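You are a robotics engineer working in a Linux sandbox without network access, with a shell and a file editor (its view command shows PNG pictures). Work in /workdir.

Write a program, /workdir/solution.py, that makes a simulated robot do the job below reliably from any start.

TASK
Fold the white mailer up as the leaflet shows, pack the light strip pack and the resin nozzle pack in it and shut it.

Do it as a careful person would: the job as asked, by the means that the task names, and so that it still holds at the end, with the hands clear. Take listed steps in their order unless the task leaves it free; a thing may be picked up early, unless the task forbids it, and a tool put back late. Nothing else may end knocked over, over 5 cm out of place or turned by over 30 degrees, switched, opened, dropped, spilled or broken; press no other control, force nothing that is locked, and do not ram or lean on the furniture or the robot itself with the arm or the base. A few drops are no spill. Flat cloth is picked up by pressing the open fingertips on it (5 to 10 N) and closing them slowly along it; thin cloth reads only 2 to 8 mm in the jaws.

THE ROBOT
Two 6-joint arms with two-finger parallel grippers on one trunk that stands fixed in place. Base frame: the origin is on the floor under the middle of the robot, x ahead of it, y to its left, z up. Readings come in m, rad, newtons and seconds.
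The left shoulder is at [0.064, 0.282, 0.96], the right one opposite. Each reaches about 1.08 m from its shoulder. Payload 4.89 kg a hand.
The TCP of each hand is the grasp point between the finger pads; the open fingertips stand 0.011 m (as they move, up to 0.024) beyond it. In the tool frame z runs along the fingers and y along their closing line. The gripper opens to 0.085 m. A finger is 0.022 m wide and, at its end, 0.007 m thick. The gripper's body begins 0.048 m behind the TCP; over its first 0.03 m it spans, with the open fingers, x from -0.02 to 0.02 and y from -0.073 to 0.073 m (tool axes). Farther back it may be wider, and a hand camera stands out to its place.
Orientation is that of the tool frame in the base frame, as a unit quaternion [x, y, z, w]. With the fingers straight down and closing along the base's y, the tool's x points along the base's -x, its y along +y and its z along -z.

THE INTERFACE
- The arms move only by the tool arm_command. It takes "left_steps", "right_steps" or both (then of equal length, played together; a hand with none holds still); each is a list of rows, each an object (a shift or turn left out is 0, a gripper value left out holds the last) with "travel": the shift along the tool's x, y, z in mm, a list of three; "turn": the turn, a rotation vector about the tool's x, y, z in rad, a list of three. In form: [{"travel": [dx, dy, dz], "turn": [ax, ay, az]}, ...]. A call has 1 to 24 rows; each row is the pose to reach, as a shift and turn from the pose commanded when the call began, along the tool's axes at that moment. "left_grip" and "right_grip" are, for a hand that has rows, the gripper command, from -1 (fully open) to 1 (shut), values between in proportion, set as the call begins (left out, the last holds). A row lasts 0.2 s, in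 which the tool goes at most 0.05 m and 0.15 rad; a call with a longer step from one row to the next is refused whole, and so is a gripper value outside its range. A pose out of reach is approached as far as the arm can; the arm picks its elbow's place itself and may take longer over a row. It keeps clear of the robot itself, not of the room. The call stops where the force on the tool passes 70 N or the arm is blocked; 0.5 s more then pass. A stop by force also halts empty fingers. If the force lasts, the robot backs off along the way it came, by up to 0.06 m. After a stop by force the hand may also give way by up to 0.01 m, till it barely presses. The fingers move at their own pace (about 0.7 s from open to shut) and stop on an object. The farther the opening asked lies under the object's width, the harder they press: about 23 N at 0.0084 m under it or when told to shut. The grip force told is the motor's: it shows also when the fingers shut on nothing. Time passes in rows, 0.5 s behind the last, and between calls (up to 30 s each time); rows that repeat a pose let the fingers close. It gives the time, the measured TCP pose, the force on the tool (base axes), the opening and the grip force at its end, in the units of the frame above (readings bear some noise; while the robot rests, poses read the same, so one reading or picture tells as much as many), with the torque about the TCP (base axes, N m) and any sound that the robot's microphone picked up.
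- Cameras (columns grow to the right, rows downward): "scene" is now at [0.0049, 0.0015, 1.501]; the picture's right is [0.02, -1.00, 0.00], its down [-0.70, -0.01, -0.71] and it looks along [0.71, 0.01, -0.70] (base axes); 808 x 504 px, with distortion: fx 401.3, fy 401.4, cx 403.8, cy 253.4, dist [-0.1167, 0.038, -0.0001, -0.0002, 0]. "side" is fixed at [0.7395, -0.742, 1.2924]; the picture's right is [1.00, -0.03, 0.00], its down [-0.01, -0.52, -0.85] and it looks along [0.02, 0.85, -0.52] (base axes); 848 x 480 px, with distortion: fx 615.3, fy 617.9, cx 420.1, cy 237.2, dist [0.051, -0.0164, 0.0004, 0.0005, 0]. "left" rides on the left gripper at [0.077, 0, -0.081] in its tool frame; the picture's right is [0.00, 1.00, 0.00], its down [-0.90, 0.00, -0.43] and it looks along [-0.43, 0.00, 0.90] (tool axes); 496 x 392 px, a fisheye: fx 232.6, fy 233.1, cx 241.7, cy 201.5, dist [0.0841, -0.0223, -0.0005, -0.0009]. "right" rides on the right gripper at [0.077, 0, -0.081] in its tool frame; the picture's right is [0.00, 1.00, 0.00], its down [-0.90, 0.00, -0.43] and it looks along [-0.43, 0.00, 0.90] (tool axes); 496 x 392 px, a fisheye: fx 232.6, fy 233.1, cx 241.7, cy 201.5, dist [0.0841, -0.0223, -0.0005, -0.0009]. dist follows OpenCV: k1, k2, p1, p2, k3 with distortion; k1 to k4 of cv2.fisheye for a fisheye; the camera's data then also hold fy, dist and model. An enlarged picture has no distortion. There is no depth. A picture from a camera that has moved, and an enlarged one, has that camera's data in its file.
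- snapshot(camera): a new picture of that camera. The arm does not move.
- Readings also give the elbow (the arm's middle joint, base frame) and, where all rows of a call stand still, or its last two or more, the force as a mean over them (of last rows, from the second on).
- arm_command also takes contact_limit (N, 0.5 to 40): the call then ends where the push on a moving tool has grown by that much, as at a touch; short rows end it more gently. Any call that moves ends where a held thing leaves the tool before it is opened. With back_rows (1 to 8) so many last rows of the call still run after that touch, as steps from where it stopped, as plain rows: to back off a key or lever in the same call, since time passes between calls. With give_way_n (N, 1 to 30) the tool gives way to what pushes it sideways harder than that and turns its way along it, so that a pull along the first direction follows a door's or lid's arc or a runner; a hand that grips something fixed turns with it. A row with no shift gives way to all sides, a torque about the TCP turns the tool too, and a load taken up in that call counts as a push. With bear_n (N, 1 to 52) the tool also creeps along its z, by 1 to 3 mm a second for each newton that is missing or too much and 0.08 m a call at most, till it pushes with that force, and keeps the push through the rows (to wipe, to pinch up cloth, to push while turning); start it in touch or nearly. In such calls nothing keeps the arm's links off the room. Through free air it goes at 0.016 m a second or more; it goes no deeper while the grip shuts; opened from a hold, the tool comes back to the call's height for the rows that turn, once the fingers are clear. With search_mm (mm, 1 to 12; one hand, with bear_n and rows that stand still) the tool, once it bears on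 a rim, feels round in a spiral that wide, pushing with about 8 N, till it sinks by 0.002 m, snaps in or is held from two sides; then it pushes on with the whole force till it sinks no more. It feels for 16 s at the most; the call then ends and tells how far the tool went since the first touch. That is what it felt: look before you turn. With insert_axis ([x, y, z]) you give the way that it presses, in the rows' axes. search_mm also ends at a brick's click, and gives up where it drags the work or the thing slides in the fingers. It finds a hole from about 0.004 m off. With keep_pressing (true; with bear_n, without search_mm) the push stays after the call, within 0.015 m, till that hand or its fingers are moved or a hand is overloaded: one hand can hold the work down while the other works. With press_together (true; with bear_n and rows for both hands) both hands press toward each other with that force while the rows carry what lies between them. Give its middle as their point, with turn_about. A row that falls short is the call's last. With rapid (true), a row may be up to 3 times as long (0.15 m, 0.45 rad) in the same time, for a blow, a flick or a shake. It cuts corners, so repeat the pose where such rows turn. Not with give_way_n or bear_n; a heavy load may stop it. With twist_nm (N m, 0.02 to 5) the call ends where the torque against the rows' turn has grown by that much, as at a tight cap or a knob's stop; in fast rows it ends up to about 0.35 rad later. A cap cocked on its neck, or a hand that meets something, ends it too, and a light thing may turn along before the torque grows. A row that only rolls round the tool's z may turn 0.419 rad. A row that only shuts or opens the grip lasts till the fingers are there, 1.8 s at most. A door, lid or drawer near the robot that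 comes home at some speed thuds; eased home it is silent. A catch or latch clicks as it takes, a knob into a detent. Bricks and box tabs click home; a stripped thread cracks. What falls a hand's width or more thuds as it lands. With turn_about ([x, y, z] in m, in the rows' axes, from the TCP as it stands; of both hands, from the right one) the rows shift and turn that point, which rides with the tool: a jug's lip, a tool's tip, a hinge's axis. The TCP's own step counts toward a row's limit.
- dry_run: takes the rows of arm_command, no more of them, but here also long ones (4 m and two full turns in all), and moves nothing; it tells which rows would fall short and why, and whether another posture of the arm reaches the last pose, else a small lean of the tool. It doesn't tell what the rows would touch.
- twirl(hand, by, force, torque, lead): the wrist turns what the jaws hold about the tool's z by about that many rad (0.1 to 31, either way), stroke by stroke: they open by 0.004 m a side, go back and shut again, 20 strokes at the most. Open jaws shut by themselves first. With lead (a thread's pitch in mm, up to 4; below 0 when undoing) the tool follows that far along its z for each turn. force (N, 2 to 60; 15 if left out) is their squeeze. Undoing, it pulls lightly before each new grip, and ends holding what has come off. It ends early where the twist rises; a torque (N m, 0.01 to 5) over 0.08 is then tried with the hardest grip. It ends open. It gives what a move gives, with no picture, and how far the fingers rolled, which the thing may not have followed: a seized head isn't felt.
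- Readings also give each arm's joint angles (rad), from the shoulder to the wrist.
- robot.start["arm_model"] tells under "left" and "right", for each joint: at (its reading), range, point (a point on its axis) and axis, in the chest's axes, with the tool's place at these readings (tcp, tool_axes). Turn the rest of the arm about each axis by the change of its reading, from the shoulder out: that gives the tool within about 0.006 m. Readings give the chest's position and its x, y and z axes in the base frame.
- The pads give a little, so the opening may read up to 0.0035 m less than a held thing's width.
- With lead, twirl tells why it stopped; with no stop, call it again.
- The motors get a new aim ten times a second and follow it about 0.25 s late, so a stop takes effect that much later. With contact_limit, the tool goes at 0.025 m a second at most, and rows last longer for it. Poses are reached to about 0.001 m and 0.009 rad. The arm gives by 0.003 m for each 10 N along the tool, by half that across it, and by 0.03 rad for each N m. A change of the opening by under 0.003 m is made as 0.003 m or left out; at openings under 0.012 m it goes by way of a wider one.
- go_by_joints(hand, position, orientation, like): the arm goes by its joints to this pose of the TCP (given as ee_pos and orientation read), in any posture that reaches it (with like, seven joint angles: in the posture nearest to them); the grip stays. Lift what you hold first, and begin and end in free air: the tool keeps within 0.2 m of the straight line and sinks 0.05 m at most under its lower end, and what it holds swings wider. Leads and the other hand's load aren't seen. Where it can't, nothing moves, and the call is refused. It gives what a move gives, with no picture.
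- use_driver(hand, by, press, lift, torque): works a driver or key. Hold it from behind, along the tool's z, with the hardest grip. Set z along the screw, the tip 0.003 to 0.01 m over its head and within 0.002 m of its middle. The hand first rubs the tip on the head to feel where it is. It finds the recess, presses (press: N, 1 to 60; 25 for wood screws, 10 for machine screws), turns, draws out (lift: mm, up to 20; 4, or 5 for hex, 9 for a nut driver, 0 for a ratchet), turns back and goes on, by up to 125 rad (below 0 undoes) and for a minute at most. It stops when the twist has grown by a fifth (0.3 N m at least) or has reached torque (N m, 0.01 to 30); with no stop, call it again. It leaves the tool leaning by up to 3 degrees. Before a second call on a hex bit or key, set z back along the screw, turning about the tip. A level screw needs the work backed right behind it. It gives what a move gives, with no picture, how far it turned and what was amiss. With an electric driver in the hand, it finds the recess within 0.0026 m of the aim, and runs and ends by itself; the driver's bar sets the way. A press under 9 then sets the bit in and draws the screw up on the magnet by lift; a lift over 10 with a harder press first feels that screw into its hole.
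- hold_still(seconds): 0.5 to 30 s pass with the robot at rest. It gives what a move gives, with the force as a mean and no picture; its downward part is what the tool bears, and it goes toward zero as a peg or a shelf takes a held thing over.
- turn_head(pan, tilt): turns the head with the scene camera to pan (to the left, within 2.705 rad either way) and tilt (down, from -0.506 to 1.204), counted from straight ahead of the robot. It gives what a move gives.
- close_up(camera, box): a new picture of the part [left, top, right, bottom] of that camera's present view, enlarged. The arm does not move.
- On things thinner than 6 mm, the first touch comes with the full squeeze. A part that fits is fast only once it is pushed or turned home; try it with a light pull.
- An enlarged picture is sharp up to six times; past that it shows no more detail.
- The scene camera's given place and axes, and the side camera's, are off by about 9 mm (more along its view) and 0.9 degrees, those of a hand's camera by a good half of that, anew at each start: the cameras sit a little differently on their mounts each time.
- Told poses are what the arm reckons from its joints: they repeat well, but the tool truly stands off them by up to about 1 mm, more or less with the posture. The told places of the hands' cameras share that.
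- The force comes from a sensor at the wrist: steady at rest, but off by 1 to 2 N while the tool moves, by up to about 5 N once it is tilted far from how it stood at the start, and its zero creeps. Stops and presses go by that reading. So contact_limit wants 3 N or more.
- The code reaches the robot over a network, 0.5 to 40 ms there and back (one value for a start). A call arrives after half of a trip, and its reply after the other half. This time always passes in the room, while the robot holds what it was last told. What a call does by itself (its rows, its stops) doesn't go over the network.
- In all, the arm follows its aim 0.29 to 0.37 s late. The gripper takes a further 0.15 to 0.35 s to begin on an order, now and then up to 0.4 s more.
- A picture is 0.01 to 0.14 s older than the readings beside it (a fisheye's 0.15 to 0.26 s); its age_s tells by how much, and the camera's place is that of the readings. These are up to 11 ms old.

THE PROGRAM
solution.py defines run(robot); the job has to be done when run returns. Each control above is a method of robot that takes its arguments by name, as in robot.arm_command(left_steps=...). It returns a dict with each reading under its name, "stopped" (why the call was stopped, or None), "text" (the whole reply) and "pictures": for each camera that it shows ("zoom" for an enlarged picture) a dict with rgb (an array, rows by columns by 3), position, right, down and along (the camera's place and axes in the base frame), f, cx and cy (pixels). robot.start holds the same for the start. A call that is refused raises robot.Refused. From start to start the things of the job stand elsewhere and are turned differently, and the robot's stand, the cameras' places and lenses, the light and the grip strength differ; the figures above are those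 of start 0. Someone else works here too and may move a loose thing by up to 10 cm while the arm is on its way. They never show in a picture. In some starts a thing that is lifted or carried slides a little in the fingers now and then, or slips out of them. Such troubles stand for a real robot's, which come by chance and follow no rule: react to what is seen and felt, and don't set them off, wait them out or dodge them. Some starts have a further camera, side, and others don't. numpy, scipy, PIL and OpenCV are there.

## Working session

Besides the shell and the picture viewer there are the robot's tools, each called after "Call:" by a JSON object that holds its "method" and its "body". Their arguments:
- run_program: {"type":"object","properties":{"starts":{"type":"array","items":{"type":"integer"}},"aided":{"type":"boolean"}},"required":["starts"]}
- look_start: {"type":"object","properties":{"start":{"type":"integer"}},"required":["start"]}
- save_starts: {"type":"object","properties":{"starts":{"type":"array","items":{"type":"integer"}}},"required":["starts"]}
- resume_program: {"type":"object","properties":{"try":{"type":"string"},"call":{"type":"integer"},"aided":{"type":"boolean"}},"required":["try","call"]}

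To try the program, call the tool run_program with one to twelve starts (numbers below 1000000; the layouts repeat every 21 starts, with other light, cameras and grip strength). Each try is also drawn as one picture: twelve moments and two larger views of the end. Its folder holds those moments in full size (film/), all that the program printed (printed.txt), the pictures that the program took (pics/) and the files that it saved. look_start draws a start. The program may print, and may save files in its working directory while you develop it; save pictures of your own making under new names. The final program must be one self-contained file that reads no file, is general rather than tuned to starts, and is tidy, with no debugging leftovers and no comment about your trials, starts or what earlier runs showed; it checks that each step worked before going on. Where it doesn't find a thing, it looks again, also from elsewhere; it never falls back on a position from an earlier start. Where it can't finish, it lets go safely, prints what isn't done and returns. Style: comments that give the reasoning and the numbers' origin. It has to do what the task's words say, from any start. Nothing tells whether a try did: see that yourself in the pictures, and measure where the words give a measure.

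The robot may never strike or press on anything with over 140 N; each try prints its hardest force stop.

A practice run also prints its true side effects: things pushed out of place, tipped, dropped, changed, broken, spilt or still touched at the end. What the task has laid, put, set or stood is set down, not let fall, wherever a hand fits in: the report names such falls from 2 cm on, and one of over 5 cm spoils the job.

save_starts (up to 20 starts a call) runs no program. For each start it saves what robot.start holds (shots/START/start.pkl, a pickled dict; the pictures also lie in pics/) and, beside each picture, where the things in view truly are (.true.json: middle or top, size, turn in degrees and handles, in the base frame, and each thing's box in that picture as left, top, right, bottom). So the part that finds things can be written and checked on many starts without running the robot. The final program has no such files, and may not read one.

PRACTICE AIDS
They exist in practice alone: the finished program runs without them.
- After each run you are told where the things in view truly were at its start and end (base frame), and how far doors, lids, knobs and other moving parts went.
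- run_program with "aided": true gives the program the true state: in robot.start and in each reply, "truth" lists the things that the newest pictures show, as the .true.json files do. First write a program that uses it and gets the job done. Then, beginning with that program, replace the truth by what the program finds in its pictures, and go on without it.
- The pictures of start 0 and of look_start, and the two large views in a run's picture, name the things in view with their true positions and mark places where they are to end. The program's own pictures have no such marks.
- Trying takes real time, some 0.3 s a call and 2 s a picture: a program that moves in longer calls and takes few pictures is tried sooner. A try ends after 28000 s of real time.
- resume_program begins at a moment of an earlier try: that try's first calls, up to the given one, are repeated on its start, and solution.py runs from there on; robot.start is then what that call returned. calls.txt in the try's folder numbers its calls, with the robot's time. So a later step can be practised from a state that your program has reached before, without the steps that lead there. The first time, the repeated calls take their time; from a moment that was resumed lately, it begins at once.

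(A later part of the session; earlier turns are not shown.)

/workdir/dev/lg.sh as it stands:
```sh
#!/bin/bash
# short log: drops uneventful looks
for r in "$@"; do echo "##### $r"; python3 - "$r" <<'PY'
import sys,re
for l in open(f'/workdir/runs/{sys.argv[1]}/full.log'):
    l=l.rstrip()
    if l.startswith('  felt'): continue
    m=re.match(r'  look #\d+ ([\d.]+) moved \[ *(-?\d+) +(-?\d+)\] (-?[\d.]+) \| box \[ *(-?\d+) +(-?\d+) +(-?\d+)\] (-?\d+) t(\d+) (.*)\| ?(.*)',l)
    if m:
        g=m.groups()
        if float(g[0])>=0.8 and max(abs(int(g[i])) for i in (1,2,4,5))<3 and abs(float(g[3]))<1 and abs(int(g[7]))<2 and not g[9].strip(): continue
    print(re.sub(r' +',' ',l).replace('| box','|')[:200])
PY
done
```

Call:
{"method": "run_program", "body": {"starts": [12,17], "aided": true}}

```text
start 12: the program ran to its end; ended at 848 s after 402 calls; force stops 0; side effects: none; picture: runs/048_start12/film.png
truly, at the start (base frame, m): white mailer middle [0.75, 0.025, 0.731], turned -122.0 degrees; light strip pack middle [0.703, -0.235, 0.738], turned -23.0 degrees; white mailer inside top [0.753, 0.023, 0.733], turned -122.0 degrees; resin nozzle pack middle [0.916, -0.33, 0.738], turned 77.0 degrees; white mailer front wall middle [0.68, 0.07, 0.731], turned to 0.0 degrees (shut 90.0, open 0.0); white mailer right front ear middle [0.623, -0.023, 0.731], turned to -0.0 degrees (shut 90.0, open 0.0); white mailer left front ear middle [0.738, 0.161, 0.731], turned to -0.0 degrees (shut 90.0, open 0.0); white mailer right inner wall middle [0.652, -0.13, 0.731], turned to 0.0 degrees (shut 90.0, open 0.0); white mailer right outer wall middle [0.687, -0.074, 0.731], turned to -0.0 degrees (shut 90.0, open 0.0); white mailer right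 wall top middle [0.67, -0.102, 0.731], turned to 0.0 degrees (shut 90.0, open 0.0); white mailer right back ear middle [0.762, -0.11, 0.731], turned to 0.0 degrees (shut 90.0, open 0.0); white mailer right lid wing middle [0.838, -0.146, 0.731], turned to 0.0 degrees (shut 90.0, open 0.0); white mailer left outer wall middle [0.813, 0.125, 0.731], turned to -0.0 degrees (shut 90.0, open 0.0); white mailer left wall top middle [0.83, 0.153, 0.731], turned to 0.0 degrees (shut 90.0, open 0.0); white mailer back wall middle [0.821, -0.019, 0.731], turned to -0.0 degrees (shut 90.0, open 0.0)
truly, at the end (base frame, m): white mailer middle [0.611, 0.049, 0.731], turned -89.0 degrees; light strip pack middle [0.701, -0.271, 0.738], turned 0.0 degrees; white mailer inside top [0.615, 0.049, 0.733], turned -89.0 degrees; resin nozzle pack middle [0.916, -0.33, 0.738], turned 77.0 degrees; white mailer left wall top middle [0.608, 0.181, 0.776], turned to 39.8 degrees (shut 90.0, open 0.0); white mailer left lid wing middle [0.685, 0.15, 0.841], turned to -1.3 degrees (shut 90.0, open 0.0); white mailer left inner wall middle [0.609, 0.155, 0.792], turned to 69.9 degrees (shut 90.0, open 0.0); white mailer right lid wing middle [0.689, -0.047, 0.841], turned to 0.0 degrees (shut 90.0, open 0.0); white mailer right inner wall middle [0.616, -0.134, 0.732], turned to 0.1 degrees (shut 90.0, open 0.0); white mailer right wall top middle [0.615, -0.102, 0.732], turned to -0.1 degrees (shut 90.0, open 0.0); white mailer left outer wall middle [0.609, 0.159, 0.752], turned to 43.7 degrees (shut 90.0, open 0.0); white mailer right front ear middle [0.582, -0.038, 0.761], turned to 85.6 degrees (shut 90.0, open 0.0); white mailer right outer wall middle [0.614, -0.069, 0.732], turned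 to 0.0 degrees (shut 90.0, open 0.0); white mailer right back ear middle [0.647, -0.036, 0.762], turned to 87.3 degrees (shut 90.0, open 0.0); white mailer left back ear middle [0.643, 0.137, 0.762], turned to 86.1 degrees (shut 90.0, open 0.0); white mailer left front ear middle [0.577, 0.136, 0.761], turned to 84.0 degrees (shut 90.0, open 0.0)
truly, parts that move: white mailer front wall turns from 90 (shut) to 0 (open) degrees: 0 at the start, 0 to 145.6 on the way, 87.3 at the end; white mailer right front ear turns from 90 (shut) to 0 (open) degrees: -0 at the start, -25.9 to 145.9 on the way, 85.6 at the end; white mailer left front ear turns from 90 (shut) to 0 (open) degrees: -0 at the start, -25.9 to 143.4 on the way, 84 at the end; white mailer right inner wall turns from 90 (shut) to 0 (open) degrees: 0 at the start, 0 to 0.1 on the way, 0.1 at the end; white mailer right outer wall turns from 90 (shut) to 0 (open) degrees: -0 at the start, -0 to 0.8 on the way, 0 at the end; white mailer right wall top turns from 90 (shut) to 0 (open) degrees: 0 at the start, -0.1 to 0 on the way, -0.1 at the end; white mailer right back ear turns from 90 (shut) to 0 (open) degrees: 0 at the start, -18.8 to 148.8 on the way, 87.3 at the end; white mailer right lid wing turns from 90 (shut) to 0 (open) degrees: 0 at the start, 0 to 0 on the way, 0 at the end
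While trying to fold and lock the left wall: the left inner wall has not locked.
While trying to fold and lock the left wall: the left inner wall has not locked.

start 17: the program ran to its end; ended at 782 s after 346 calls; force stops 0; side effects: none; picture: runs/048_start17/film.png
truly, at the start (base frame, m): white mailer middle [0.707, 0.073, 0.732], turned -97.0 degrees; light strip pack middle [0.676, -0.297, 0.738], turned 178.0 degrees; white mailer inside top [0.711, 0.072, 0.733], turned -97.0 degrees; resin nozzle pack middle [0.865, -0.172, 0.738], turned 127.0 degrees; white mailer left front ear middle [0.638, 0.19, 0.732], turned to -0.0 degrees (shut 90.0, open 0.0); white mailer front wall middle [0.624, 0.082, 0.732], turned to -0.0 degrees (shut 90.0, open 0.0); white mailer left outer wall middle [0.72, 0.19, 0.732], turned to 0.9 degrees (shut 90.0, open 0.0); white mailer right front ear middle [0.613, -0.026, 0.732], turned to 0.0 degrees (shut 90.0, open 0.0); white mailer left wall top middle [0.724, 0.223, 0.732], turned to 0.1 degrees (shut 90.0, open 0.0); white mailer left inner wall middle [0.728, 0.255, 0.733], turned to 0.1 degrees (shut 90.0, open 0.0); white mailer right inner wall middle [0.686, -0.109, 0.732], turned to 0.0 degrees (shut 90.0, open 0.0); white mailer right outer wall middle [0.693, -0.044, 0.732], turned to 0.0 degrees (shut 90.0, open 0.0); white mailer left back ear middle [0.801, 0.171, 0.731], turned to 0.0 degrees (shut 90.0, open 0.0); white mailer back wall middle [0.79, 0.063, 0.731], turned to 0.0 degrees (shut 90.0, open 0.0); white mailer right wall top middle [0.69, -0.077, 0.732], turned to -0.0 degrees (shut 90.0, open 0.0)
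truly, at the end (base frame, m): white mailer middle [0.612, 0.05, 0.731], turned -89.0 degrees; light strip pack middle [0.676, -0.297, 0.738], turned 178.0 degrees; white mailer inside top [0.616, 0.05, 0.733], turned -89.0 degrees; resin nozzle pack middle [0.864, -0.229, 0.738], turned 180.0 degrees; white mailer left inner wall middle [0.61, 0.16, 0.792], turned to 68.5 degrees (shut 90.0, open 0.0); white mailer left wall top middle [0.61, 0.184, 0.774], turned to 37.9 degrees (shut 90.0, open 0.0); white mailer left lid wing middle [0.688, 0.15, 0.841], turned to -1.3 degrees (shut 90.0, open 0.0); white mailer right lid wing middle [0.691, -0.047, 0.841], turned to 0.0 degrees (shut 90.0, open 0.0); white mailer right inner wall middle [0.616, -0.133, 0.732], turned to 0.1 degrees (shut 90.0, open 0.0); white mailer right wall top middle [0.615, -0.1, 0.732], turned to -0.1 degrees (shut 90.0, open 0.0); white mailer left outer wall middle [0.61, 0.161, 0.751], turned to 40.9 degrees (shut 90.0, open 0.0); white mailer left back ear middle [0.645, 0.138, 0.762], turned to 84.6 degrees (shut 90.0, open 0.0); white mailer right front ear middle [0.581, -0.037, 0.761], turned to 85.1 degrees (shut 90.0, open 0.0); white mailer right back ear middle [0.648, -0.036, 0.762], turned to 86.0 degrees (shut 90.0, open 0.0); white mailer right outer wall middle [0.614, -0.068, 0.732], turned to 0.0 degrees (shut 90.0, open 0.0); white mailer left front ear middle [0.578, 0.137, 0.761], turned to 85.6 degrees (shut 90.0, open 0.0)
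truly, parts that move: white mailer left front ear turns from 90 (shut) to 0 (open) degrees: -0 at the start, -19.6 to 146.3 on the way, 85.6 at the end; white mailer front wall turns from 90 (shut) to 0 (open) degrees: -0 at the start, -0 to 143.4 on the way, 85.8 at the end; white mailer left outer wall turns from 90 (shut) to 0 (open) degrees: 0.9 at the start, -0 to 90.5 on the way, 40.9 at the end; white mailer right front ear turns from 90 (shut) to 0 (open) degrees: 0 at the start, -19.6 to 145.2 on the way, 85.1 at the end; white mailer left wall top turns from 90 (shut) to 0 (open) degrees: 0.1 at the start, -0.2 to 72 on the way, 37.9 at the end; white mailer left inner wall turns from 90 (shut) to 0 (open) degrees: 0.1 at the start, -0 to 122 on the way, 68.5 at the end; white mailer right inner wall turns from 90 (shut) to 0 (open) degrees: 0 at the start, 0 to 0.1 on the way, 0.1 at the end; white mailer right outer wall turns from 90 (shut) to 0 (open) degrees: 0 at the start, 0 to 0.8 on the way, 0 at the end
While trying to fold and lock the left wall: the left inner wall has not locked.
While trying to fold and lock the left wall: the left inner wall has not locked.
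```

```bash
cd /workdir; dev/lg.sh 048_start12 048_start17
```

```text
##### 048_start12
== lay the blank at the table's edge #0 t=0 real 0
 look #15 0.98 moved [0 0] 0.0 | [-2 8 1] -1 t0 |
 calibrated [751.1 26.3 732.1 237.7] [0.13, 0.16, 0.28, -2.08, 4.15, 7.5, 0.42, 0.61, 0.49, -12.09, 1.75, 14.23] ['0.96', '0.91', '0.91', '0.98'] box [ 2 0 -1] 0 t0
 light strip pack #22 true [247. 99. 6.] 9 t0 ['0.5 [245.5 100.2] 9']
 grip 47.5 3.3: #26 t=32 [245 103 9] F [-1 0 1] w48 box [ 2 0 -1] 0 t0
 look #48 0.99 moved [7 7] -7.3 | [ 1 -1 0] 0 t0 |
 light strip pack #53 true [282. -15. 6.] 7 t0 ['0.7 [281.4 -12.6] 7']
 light strip pack #57 true [282. -15. 6.] 7 t0 ['0.5 [281.9 -13. ] 7']
 grip 47.5 5.3: #61 t=84 [281 -9 9] F [ 0 -1 2] w48 box [ 1 -1 0] 0 t0
 look #82 0.99 moved [ 4 -1] -2.6 | [ 2 -2 0] 1 t0 |
 look #94 0.99 moved [3 1] -0.3 | [ 2 -1 0] 0 t0 |
 calibrated [613.6 47.1 728.5 269.8] [0.17, 0.16, 0.22, -1.84, 2.22, 10.72, 0.57, 0.37, 0.56, -8.39, 7.36, 18.06] ['0.96', '0.92', '0.97', '0.99'] box [ 2 -2 4] 0 t0
== fold the front and back walls #106 t=159 real 234 {'left': 287, 'front': 591, 'right': -394, 'back': 1017}
 base up: #118 t=182 [ 33 4 140] F [ 0 -3 0] w0 box [ 2 37 55] 0 t73 front=7 back=72
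 look #128 0.92 moved [0 0] 0.3 | [ 1 -2 3] -0 t0 back=31 front=1 | back:31/31
 over 151.8 145.8: #135 t=219 [ 29 -27 29] F [ 4 -10 8] w0 box [1 0 3] -0 t0 front=145 Lfe=-22 Rfe=-22
 look #139 0.94 moved [0 2] -0.5 | [ 2 -2 3] 0 t0 front=87 Rfe=-12 Lfe=-12 | front:86/87 Rbe:9/0 Rwing:78/0 Lbe:19/0
 over 149.0 145.5: #155 t=276 [45 7 45] F [0 5 8] w0 box [ 2 -3 3] -1 t0 Rbe=-12 back=143 lid=8 Lbe=-12
 look #159 0.85 moved [ 0 -1] -0.4 | [ 2 -2 4] -0 t0 Lbe=-7 Rbe=-7 back=85 lid=2 | back:86/85 lid:-4/2 tuck:14/0 Rwing:15/0 Lwing:14/0
== fold the right ears #162 t=305 real 496
 look #177 0.88 moved [0 0] -0.0 | [ 2 -1 4] -0 t0 Rbe=87 | Rbe:95/87 Rwing:9/0 Lwing:14/0
 look #186 0.87 moved [0 0] 0.1 | [ 2 -2 4] -0 t0 Rfe=86 | Rfe:89/86 Rbe:94/87 Rwing:8/0 Lwing:13/0
== fold the left ears #189 t=365 real 590
 look #205 0.94 moved [0 0] 0.0 | [ 2 -2 4] -0 t0 Lbe=86 | Rbe:94/87 Rwing:8/0 Lbe:86/86 Lwing:9/0
 look #214 0.92 moved [0 0] -0.1 | [ 2 -2 4] -0 t0 Lfe=84 | Rbe:94/87 Rwing:7/0 Lfe:84/84 Lwing:7/0
== fold and lock the left wall #217 t=430 real 699
 look #220 0.93 moved [0 0] 0.0 | [ 2 -2 4] -0 t0 front=82 back=80 | Rbe:94/87 Rwing:6/0
 side up: #231 t=452 [ 93 -16 87] F [ 2 0 -1] w0 box [2 4 3] -3 t0 Lin=4 Ltop=6 Lfe=90 Lout=90 Lbe=90
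 look #234 0.96 moved [0 5] -3.5 | [ 2 -1 3] 0 t0 Lin=1 Lfe=84 Lbe=86 | Rbe:94/87 Rwing:6/0 Lout:47/nan
 ears down: #242 t=471 [86 8 11] F [ 1 -4 25] w3 box [1 0 4] 0 t0 Rfe=89 Rbe=89 front=91 back=93 Ltop=1 Lfe=87
 lid back: #246 t=481 [ 45 78 135] F [ 1 -2 0] w0 box [1 2 3] -1 t0 lid=-27 Lbe=88
 look #248 0.83 moved [-1 3] -0.9 | [ 2 -1 4] 0 t0 lid=-11 | front:91/91 back:92/92 lid:-10/-11 Rfe:90/89 Rbe:90/90
 rolled: #253 t=496 [70 18 38] F [-1 0 2] w40 box [ 2 -1 3] 0 t0 Ltop=59 Lin=76 Lbe=90 Lfe=90
 touch: #259 t=505 [84 18 17] F [-2 1 0] w10 box [ 1 -1 4] 0 t0 Lin=120
 w 9.3 g0.0 clicks 0: #262 t=510 [84 17 14] F [-3 -2 21] w10 box [ 1 -1 3] 0 t0 Lin=110 Ltop=69
 w 8.5 g0.8 clicks 0: #266 t=518 [84 17 14] F [-2 -2 23] w10 box [ 1 -1 3] 0 t0
 w 10.0 g0.7 clicks 0: #270 t=525 [84 17 14] F [-3 -2 23] w10 box [ 1 -1 3] 0 t0
 w 9.0 g0.6 clicks 0: #274 t=532 [84 18 14] F [-3 -1 23] w10 box [ 1 -1 3] 0 t0
 w 8.0 g4.1 clicks 0: #278 t=540 [84 18 15] F [-3 0 23] w9 box [ 1 -1 3] 0 t0
 w 9.5 g1.6 clicks 0: #282 t=548 [84 18 14] F [-3 -2 23] w9 box [ 1 -1 3] 0 t0
 look #290 0.91 moved [ 0 -1] 0.6 | [ 2 -1 3] 0 t0 Ltop=40 Lin=70 Lout=51 Rfe=86 Lbe=86 Rbe=87 Lfe=84 | Rfe:94/86 Lfe:86/84 Lbe:5/86 Lout:51/51 Ltop:39/40 Lin:72/70
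TROUBLE the left inner wall has not locked ['side_wall:1181']
 trouble: #291 t=567 [197 -1 120] F [-1 -1 0] w36 box [ 2 -1 3] 0 t0
== fold and lock the left wall #296 t=587 real 1071
 look #299 0.78 moved [0 0] -0.0 | [ 2 -1 3] 0 t0 front=87 back=84 | Rfe:94/86 Lbe:6/86
 look #301 0.78 moved [0 0] 0.0 | [ 2 -1 3] 0 t0 | Rfe:94/86 Lbe:6/86
 look #303 0.78 moved [0 0] 0.0 | [ 2 -1 3] 0 t0 | Rfe:94/86 Lbe:6/86
 look #311 0.93 moved [2 4] 0.4 | [ 1 -1 3] -0 t0 | Lbe:7/86
 look #313 0.78 moved [0 0] -0.0 | [ 1 -1 3] -0 t0 back=77 | lid:-16/-10 Lbe:7/86
 look #315 0.78 moved [0 0] -0.0 | [ 1 -1 3] -0 t0 | lid:-16/-10 Lbe:7/86
 look #317 0.78 moved [0 0] -0.0 | [ 1 -1 3] -0 t0 | lid:-16/-10 Lbe:7/86
 ears down: #338 t=690 [85 8 11] F [ 1 -7 25] w3 box [1 1 4] -0 t0 Rfe=90 Rbe=90 front=92 back=91 Lfe=88
 rolled: #344 t=706 [72 19 46] F [ 6 7 16] w48 box [ 1 -1 3] -0 t0 Lin=77 Lbe=104 Ltop=42 Lout=56 Lfe=109
 touch: #349 t=714 [84 15 36] F [-1 -1 4] w52 box [ 1 -2 3] 1 t0 Lin=73 Lbe=87 Lout=48 Lfe=88 Ltop=48
 w 9.3 g3.5 clicks 0: #354 t=725 [85 18 34] F [ 0 5 20] w51 box [ 1 -2 3] 1 t0 Lin=71 Lout=46 Ltop=51
 w 8.5 g4.4 clicks 0: #361 t=743 [85 19 34] F [ 3 10 20] w48 box [ 1 -2 3] 1 t0 Lin=66 Lout=44 Ltop=56
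 w 10.0 g3.6 clicks 0: #369 t=763 [86 19 36] F [ 3 3 15] w41 box [ 1 -2 3] 1 t0 Lin=72 Ltop=51
 w 9.0 g3.8 clicks 0: #376 t=782 [85 19 37] F [ 2 5 17] w39 box [ 1 -2 3] 2 t0 Lin=73
 w 8.0 g3.9 clicks 0: #384 t=802 [86 19 37] F [ 2 6 15] w37 box [ 1 -2 3] 2 t0 Lin=76 Lout=42 Ltop=48
 w 9.5 g3.4 clicks 0: #393 t=823 [85 19 37] F [ 3 4 12] w36 box [ 1 -2 3] 2 t0
 look #401 0.89 moved [-1 -1] 0.8 | [ 2 -2 3] -0 t0 Ltop=40 Lin=70 Lout=44 Rfe=86 Rbe=87 Lfe=84 | Lfe:94/84 Lbe:90/86 Lout:42/44 Ltop:65/40 Lin:46/70
TROUBLE the left inner wall has not locked ['side_wall:1181']
 trouble: #402 t=846 [196 -1 118] F [-1 0 0] w36 box [ 2 -2 3] -0 t0
END #402 real 1604
##### 048_start17
== lay the blank at the table's edge #0 t=0 real 0
 look #15 0.94 moved [1 0] 0.1 | [-7 18 2] -0 t0 |
 calibrated [706.5 71.9 731.8 263.9] [-0.26, 0.98, -0.35, 3.96, -3.19, -3.72, 1.11, -0.59, -0.24, 5.93, 3.71, 1.94] ['0.95', '0.96', '0.93', '0.99'] box [-1 0 0] -1 t0
 resin nozzle pack #22 true [226. 184. 6.] -47 t0 ['0.4 [225.9 182.6] -46']
 grip 48.1 4.2: #26 t=33 [227 185 9] F [1 0 0] w48 box [-1 0 0] -1 t0
 look #47 0.99 moved [ 5 -3] -0.4 | [-2 0 -1] -1 t0 |
 calibrated [612.8 50.7 730.2 269.4] [-0.2, 1.01, -0.3, 3.87, -3.63, -2.3, 1.09, -0.69, -0.16, 7.15, 4.72, 2.46] ['0.91', '0.94', '0.96', '0.99'] box [0 0 1] -0 t0
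== fold the front and back walls #71 t=107 real 142 {'left': 288, 'front': 591, 'right': -393, 'back': 1049}
 base up: #83 t=130 [ 33 1 141] F [ 0 -1 1] w0 box [ 0 38 53] 1 t72 back=71 front=6
 look #93 0.90 moved [1 0] 0.4 | [-1 0 1] -1 t0 back=30 front=1 | back:30/30
 over 152.0 146.9: #100 t=167 [ 29 -27 29] F [ 2 -9 8] w0 box [-1 1 1] -1 t0 front=143 Lfe=-17 Rfe=-17
 look #104 0.81 moved [0 1] -0.3 | [-1 0 1] -0 t0 front=85 Rfe=-8 Lfe=-8 | front:85/85 Rfe:-1/-8 Lfe:-1/-8
 over 149.0 146.1: #120 t=226 [44 8 44] F [-1 5 9] w0 box [-1 0 1] -1 t0 Rbe=-10 back=142 Lbe=-10 lid=8
 look #124 0.81 moved [ 0 -1] -0.3 | [-1 -1 2] -0 t0 Lbe=-4 Rbe=-4 back=84 lid=1 | back:85/84 Rbe:7/-4 Rwing:86/0 Lbe:20/-4
== fold the right ears #127 t=250 real 410
 look #142 0.83 moved [0 0] -0.0 | [-1 0 2] -0 t0 Rbe=86 | Rbe:93/86 Rwing:86/0 Lbe:20/-4
 look #151 0.82 moved [0 0] 0.1 | [-1 0 2] -0 t0 Rfe=85 | Rfe:90/85 Rbe:93/86 Rwing:86/0 Lbe:20/-4
== fold the left ears #154 t=308 real 501
 look #170 0.89 moved [0 0] -0.0 | [-1 0 2] -0 t0 Lbe=85 | Rbe:93/86 Rwing:86/0 Lbe:84/85
 look #179 0.86 moved [0 0] -0.1 | [-1 0 2] -0 t0 Lfe=86 | Rbe:93/86 Rwing:86/0 Lfe:85/86
== fold and lock the left wall #182 t=375 real 608
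 look #185 0.93 moved [0 0] -0.0 | [-1 0 2] -0 t0 front=81 back=79 | Rbe:93/86 Rwing:86/0
 side up: #196 t=399 [ 95 -16 87] F [1 1 1] w0 box [-1 5 1] -3 t0 Lin=4 Ltop=5 Lfe=90 Lout=90 Lbe=90
 look #199 0.96 moved [0 4] -2.7 | [-1 0 1] -0 t0 Lin=1 Ltop=1 Lfe=86 | Rbe:93/86 Rwing:86/0 Lout:47/nan
 ears down: #206 t=417 [85 8 9] F [ 3 -6 24] w3 box [-1 1 2] -0 t0 Rfe=90 Rbe=90 front=93 back=93 Lfe=88
 lid back: #210 t=426 [ 47 79 135] F [ 1 -2 2] w0 box [-1 3 2] -0 t0 lid=-27 Lbe=88
 look #212 0.80 moved [0 3] -0.5 | [-1 1 2] -0 t0 lid=-11 | front:92/92 back:93/93 lid:-12/-11 Rfe:90/90 Rbe:90/90 Rwing:86/0
 rolled: #217 t=442 [71 19 39] F [0 0 5] w40 box [-1 0 1] -0 t0 Ltop=53 Lin=79 Lbe=90 Lfe=90
 touch: #222 t=450 [84 19 15] F [-1 -1 2] w12 box [-1 0 2] -0 t0 Lin=122 Ltop=54
 w 9.3 g3.2 clicks 0: #225 t=455 [86 18 13] F [ 0 -2 22] w10 box [-1 0 1] -0 t0 Lin=118 Ltop=61
 w 8.5 g16.4 clicks 0: #229 t=463 [86 19 13] F [ 1 0 23] w9 box [-1 0 1] -0 t0 Lin=112 Ltop=68
 w 10.0 g1.3 clicks 0: #233 t=470 [85 18 12] F [ 2 -1 23] w11 box [-1 0 1] -0 t0 Lin=109 Ltop=69
 w 9.0 g12.6 clicks 0: #237 t=478 [86 19 13] F [ 1 0 23] w9 box [-1 0 1] -0 t0 Lin=111
 w 8.0 g5.2 clicks 0: #241 t=486 [86 19 13] F [ 1 0 23] w9 box [-1 0 1] -0 t0
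 w 9.5 g0.9 clicks 0: #245 t=494 [85 18 12] F [ 2 -2 23] w10 box [-1 0 1] -0 t0 Lin=109
 look #253 0.87 moved [ 0 -2] 0.8 | [-1 0 1] -1 t0 Ltop=40 Lin=71 Lout=52 Rfe=85 Rbe=86 Lbe=85 Lfe=86 | Rfe:92/85 Rbe:92/86 Rwing:7/0 Lfe:90/86 Lbe:6/85 Lout:51/52 Ltop:30/40 Lin:89/71
TROUBLE the left inner wall has not locked ['side_wall:1181']
 trouble: #254 t=512 [195 -1 119] F [1 0 0] w35 box [-1 0 1] -1 t0
== fold and lock the left wall #259 t=531 real 976
 look #262 0.77 moved [0 0] 0.0 | [0 0 1] -1 t0 front=86 back=83 | Rfe:94/85 Rwing:6/0 Lfe:94/86 Lbe:16/85 Ltop:30/40 Lin:89/71
 look #264 0.77 moved [0 0] 0.0 | [0 0 1] -1 t0 | Rwing:6/0 Lbe:8/85 Ltop:30/40 Lin:89/71
 look #266 0.77 moved [0 0] 0.0 | [0 0 1] -1 t0 | Rwing:6/0 Lbe:8/85 Ltop:30/40 Lin:89/71
 look #274 0.94 moved [2 3] 0.1 | [-1 0 1] -0 t0 | Lbe:8/84 Ltop:29/40 Lin:88/71
 look #276 0.79 moved [0 0] -0.0 | [-1 0 1] -0 t0 back=76 | lid:-17/-10 Rwing:78/0 Lbe:14/84 Ltop:27/40 Lin:90/71
 look #278 0.79 moved [0 0] -0.0 | [-1 0 1] -0 t0 | lid:-17/-10 Rwing:78/0 Lbe:14/84 Ltop:27/40 Lin:90/71
 look #280 0.79 moved [0 0] -0.0 | [-1 0 1] -0 t0 | lid:-17/-10 Rwing:78/0 Lbe:14/84 Ltop:27/40 Lin:90/71
 ears down: #302 t=636 [85 7 8] F [ 2 -6 24] w3 box [0 1 2] -0 t0 Rfe=90 Rbe=90 front=92 back=92 Lfe=88 Lbe=88
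 rolled: #308 t=651 [73 20 45] F [ 8 8 20] w46 box [0 0 1] -0 t0 Lin=76 Lbe=100 Lout=55 Ltop=44 Lfe=101
 touch: #313 t=658 [86 19 36] F [ 2 -1 8] w35 box [0 0 1] 1 t0 Lin=69 Lbe=88 Lout=41 Lfe=88 Ltop=54
 w 9.3 g12.4 clicks 0: #316 t=668 [86 20 35] F [ 5 -2 23] w35 box [0 0 1] 1 t0 Lin=71
 w 8.5 g11.5 clicks 0: #320 t=685 [86 20 36] F [ 2 1 23] w35 box [0 0 1] 1 t0 Lin=73 Lout=40 Ltop=51
 w 10.0 g11.9 clicks 0: #324 t=702 [86 20 36] F [ 2 1 23] w35 box [0 0 1] 1 t0 Lin=75 Ltop=49
 w 9.0 g11.2 clicks 0: #328 t=719 [86 20 36] F [ 2 1 23] w35 box [0 0 1] 1 t0 Lin=77
 w 8.0 g10.7 clicks 0: #332 t=736 [86 20 35] F [ 1 1 23] w35 box [0 0 1] 1 t0 Ltop=47
 w 9.5 g10.7 clicks 0: #337 t=754 [86 20 36] F [ 5 7 17] w35 box [0 1 2] 1 t0
 look #345 0.84 moved [ 0 -2] 1.4 | [-1 0 1] -1 t0 Lin=68 Ltop=38 Lbe=85 Rfe=85 Rbe=86 Lfe=86 | Rwing:5/0 Lfe:81/86 Lbe:84/85 Lout:30/41 Ltop:94/38 Lin:102/68
TROUBLE the left inner wall has not locked ['side_wall:1181']
 trouble: #346 t=773 [194 -2 120] F [1 0 0] w36 box [-1 0 1] -1 t0
END #346 real 1500
```

```bash
cd /workdir && wc -l src/*.py && ls runs | tail -30
```

```text
  197 src/a_core.py
  409 src/b_vision.py
  387 src/c_bench.py
  459 src/d_job.py
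 1452 total
029_start18
030_start18
031_start18
032_start18
033_start18
034_start18
035_start18
036_start18
037_start1
037_start11
037_start14
037_start4
037_start8
037_start9
038_start6
039_start6
040_start6
041_start11
041_start7
042_start7
043_start11
043_start7
044_start7
045_start7
046_start8
046_start9
047_start8
047_start9
048_start12
048_start17
```

```bash
cd /workdir && cat src/a_core.py
```

```text
import re
from contextlib import suppress
from functools import partial

import cv2
import numpy as np
from scipy.optimize import least_squares
from scipy.spatial import cKDTree
from scipy.spatial.transform import Rotation

U, V, Z = np.eye(3)
RIGHT, LEFT = 1, -1
HAND = {RIGHT: "right", LEFT: "left"}
CARD = 2.8


class Trouble(Exception):
    """A step did not work and cannot be put right."""


def unit(v):
    return np.asarray(v, float) / (np.linalg.norm(v) + 1e-12)


def turn(axis, degrees):
    return Rotation.from_rotvec(unit(axis) * np.radians(degrees)).as_matrix()


def rotvec(matrix):
    return Rotation.from_matrix(matrix).as_rotvec()


def cos_sin(degrees):
    return np.cos(np.radians(degrees)), np.sin(np.radians(degrees))


def wrap(degrees, period=360):
    return (degrees + period / 2) % period - period / 2


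def between(a, b, t):
    """The pose a fraction t of the way from pose a to pose b."""
    swing = Rotation.from_rotvec(rotvec(a[1].T @ b[1]) * t).as_matrix()
    return a[0] + (b[0] - a[0]) * t, a[1] @ swing


class Frame:
    """A frame lying on the table: origin in base mm, yaw of its u axis in degrees."""

    def __init__(self, origin, yaw):
        self.origin = np.array(origin, float)
        self.yaw = yaw
        self.axes = turn(Z, yaw)

    def point(self, local):
        return self.origin + np.asarray(local, float) @ self.axes.T

    def local(self, point):
        return (np.asarray(point, float) - self.origin) @ self.axes

    def near(self, other, mm, degrees):
        return np.linalg.norm((self.origin - other.origin)[:2]) < mm and abs(wrap(self.yaw - other.yaw)) < degrees

    def pose(self, local, side):
        """Poses are written for the right hand; the left hand gets their mirror image."""
        mirror = np.diag([side, 1, 1])
        return self.point(mirror @ local[0]), self.axes @ mirror @ local[1] @ np.diag([1, side, 1])

    def local_pose(self, pose, side):
        mirror = np.diag([side, 1, 1])
        return mirror @ self.local(pose[0]), mirror @ self.axes.T @ pose[1] @ np.diag([1, side, 1])


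def attitude(out=0, back=0, spin=0):
    """Tool axes. At zero the fingers point down and close along u, the camera faces the robot.

    The hand spins about the vertical (camera outward), then leans back (+v) and outward (+u).
    """
    return turn(V, out) @ turn(U, -back) @ turn(Z, spin) @ np.column_stack([-V, -U, -Z])


def tip_depth(opening):
    """How far the fingertips stand beyond the TCP; they swing on 57.5 mm links."""
    return np.sqrt(57.5 ** 2 - (opening / 2 - 5.6) ** 2) - 33.2


def tips_at(point, axes, opening=0, across=0):
    """The pose that puts the fingertips' middle (or a point `across` from it) at `point`."""
    return np.asarray(point, float) - axes @ [0, across, tip_depth(opening)], axes


def fingertip(opening):
    """Corners of the pad and its backing, measured from the middle between the fingertips.

    Shut, both fingers count as one; open, only the inboard finger does the work.
    """
    half = np.array([(i * x, opening / 2 + y, z) for i in (1, -1)
                     for x, y, z in ((11, 0, 0), (11, 6.5, 0), (7.5, 10, -6), (7.5, 12.5, -10))])
    return half if opening else np.vstack([half, half * [1, -1, 1]])


def touching(point, push, axes, opening=0):
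    """The pose in which the fingertip, pushing along `push`, meets the card at `point`.

    `point` lies in the card's mid-plane. The leading corners are averaged softly, so that
    the pose does not jump where one corner takes over from another.
    """
    corners = fingertip(opening) @ axes.T
    lead = corners @ push
    weights = np.exp((lead - lead.max()) / 2)
    contact = weights @ corners / weights.sum()
    return tips_at(point - contact - push * (lead.max() - contact @ push + CARD / 2), axes, opening)


class Hands:
    """Moves both hands through poses given in the base frame (mm)."""

    def __init__(self, robot):
        self.robot = robot
        self.reply = robot.start
        self.clicks = 0
        self.carrying = False
        self.aim = {side: self.pose(side) for side in HAND}

    def read(self, side, name):
        return self.reply[f"{HAND[side]}_{name}"]

    def pose(self, side):
        return (np.array(self.read(side, "ee_pos")) * 1000,
                Rotation.from_quat(self.read(side, "orientation")).as_matrix())

    def opening(self, side):
        return self.read(side, "grip_width") * 1000

    def force(self, side):
        return np.array(self.reply.get(f"{HAND[side]}_mean force", self.read(side, "ft_force")))

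    def wait(self, seconds):
        self.reply = self.robot.hold_still(seconds=seconds)

    def call(self, rows, openings, options):
        """One arm_command. Returns why it stopped, or None."""
        arguments = dict(options)
        for side, poses in rows.items():
            origin, axes = self.aim[side]
            # While a hand bears down, the robot finds the height by itself.
            free = [1, 1, "bear_n" not in options]
            arguments[f"{HAND[side]}_steps"] = [
                {"travel": (axes.T @ ((p - origin) * free)).tolist(), "turn": rotvec(axes.T @ r).tolist()}
                for p, r in poses]
            if side in openings:
                arguments[f"{HAND[side]}_grip"] = float(np.clip(1 - openings[side] / 42.5, -1, 1))
        self.reply = self.robot.arm_command(**arguments)
        self.clicks += len(re.findall("click", "".join(re.findall("heard:.*", self.reply["text"]))))
        why = self.reply["stopped"] or ("out of reach" if "out of reach" in self.reply["text"] else None)
        for side, poses in rows.items():
            if why and "row's line" in why:
                row = int(re.search(r"row (\d+)", why).group(1))
                a, b = ([self.aim[side]] + poses)[row - 1:row + 1]
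                way = b[0] - a[0]
                along = (self.pose(side)[0] - a[0]) @ way / max(way @ way, 1e-9)
                self.aim[side] = a[0] + along * way, between(a, b, np.clip(along, 0, 1))[1]
            elif why:
                self.aim[side] = self.pose(side)
            elif "bear_n" in options:
                self.aim[side] = np.r_[poses[-1][0][:2], self.pose(side)[0][2]], poses[-1][1]
            else:
                self.aim[side] = poses[-1]
        return why

    def move(self, ways, openings=None, step=40, still=0, **options):
        """Runs the hands through their waypoints together. True if a contact_limit ended it."""
        rows = {side: [] for side in ways}
        last = {side: self.aim[side] for side in ways}
        for i in range(max(map(len, ways.values()), default=0)):
            goal = {side: way[min(i, len(way) - 1)] for side, way in ways.items()}
            count = 1 + int(max(max(np.linalg.norm(goal[side][0] - last[side][0]) / step,
                                    np.linalg.norm(rotvec(last[side][1].T @ goal[side][1])) / 0.13)
                                for side in ways))
            for side in ways:
                rows[side] += [between(last[side], goal[side], (k + 1) / count) for k in range(count)]
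            last = goal
        rows = {side: poses + poses[-1:] * still for side, poses in rows.items()}
        while any(rows.values()):
            why = self.call({side: poses[:24] for side, poses in rows.items()}, openings or {}, options)
            done = 24
            if why and "as much as was asked" in why:
                return True
            if why and "left the tool" in why and not self.carrying:
                # Letting go of card that was only pressed on is reported in this way, too.
                done = int(re.search(r"row (\d+)", why).group(1))
                rest = {side: poses[done - 1:] for side, poses in rows.items()}
                return self.move(rest, openings, step + 1, **options)
            if why:
                raise Trouble(f"a hand was stopped ({why})")
            rows = {side: poses[done:] for side, poses in rows.items()}
        return False
```

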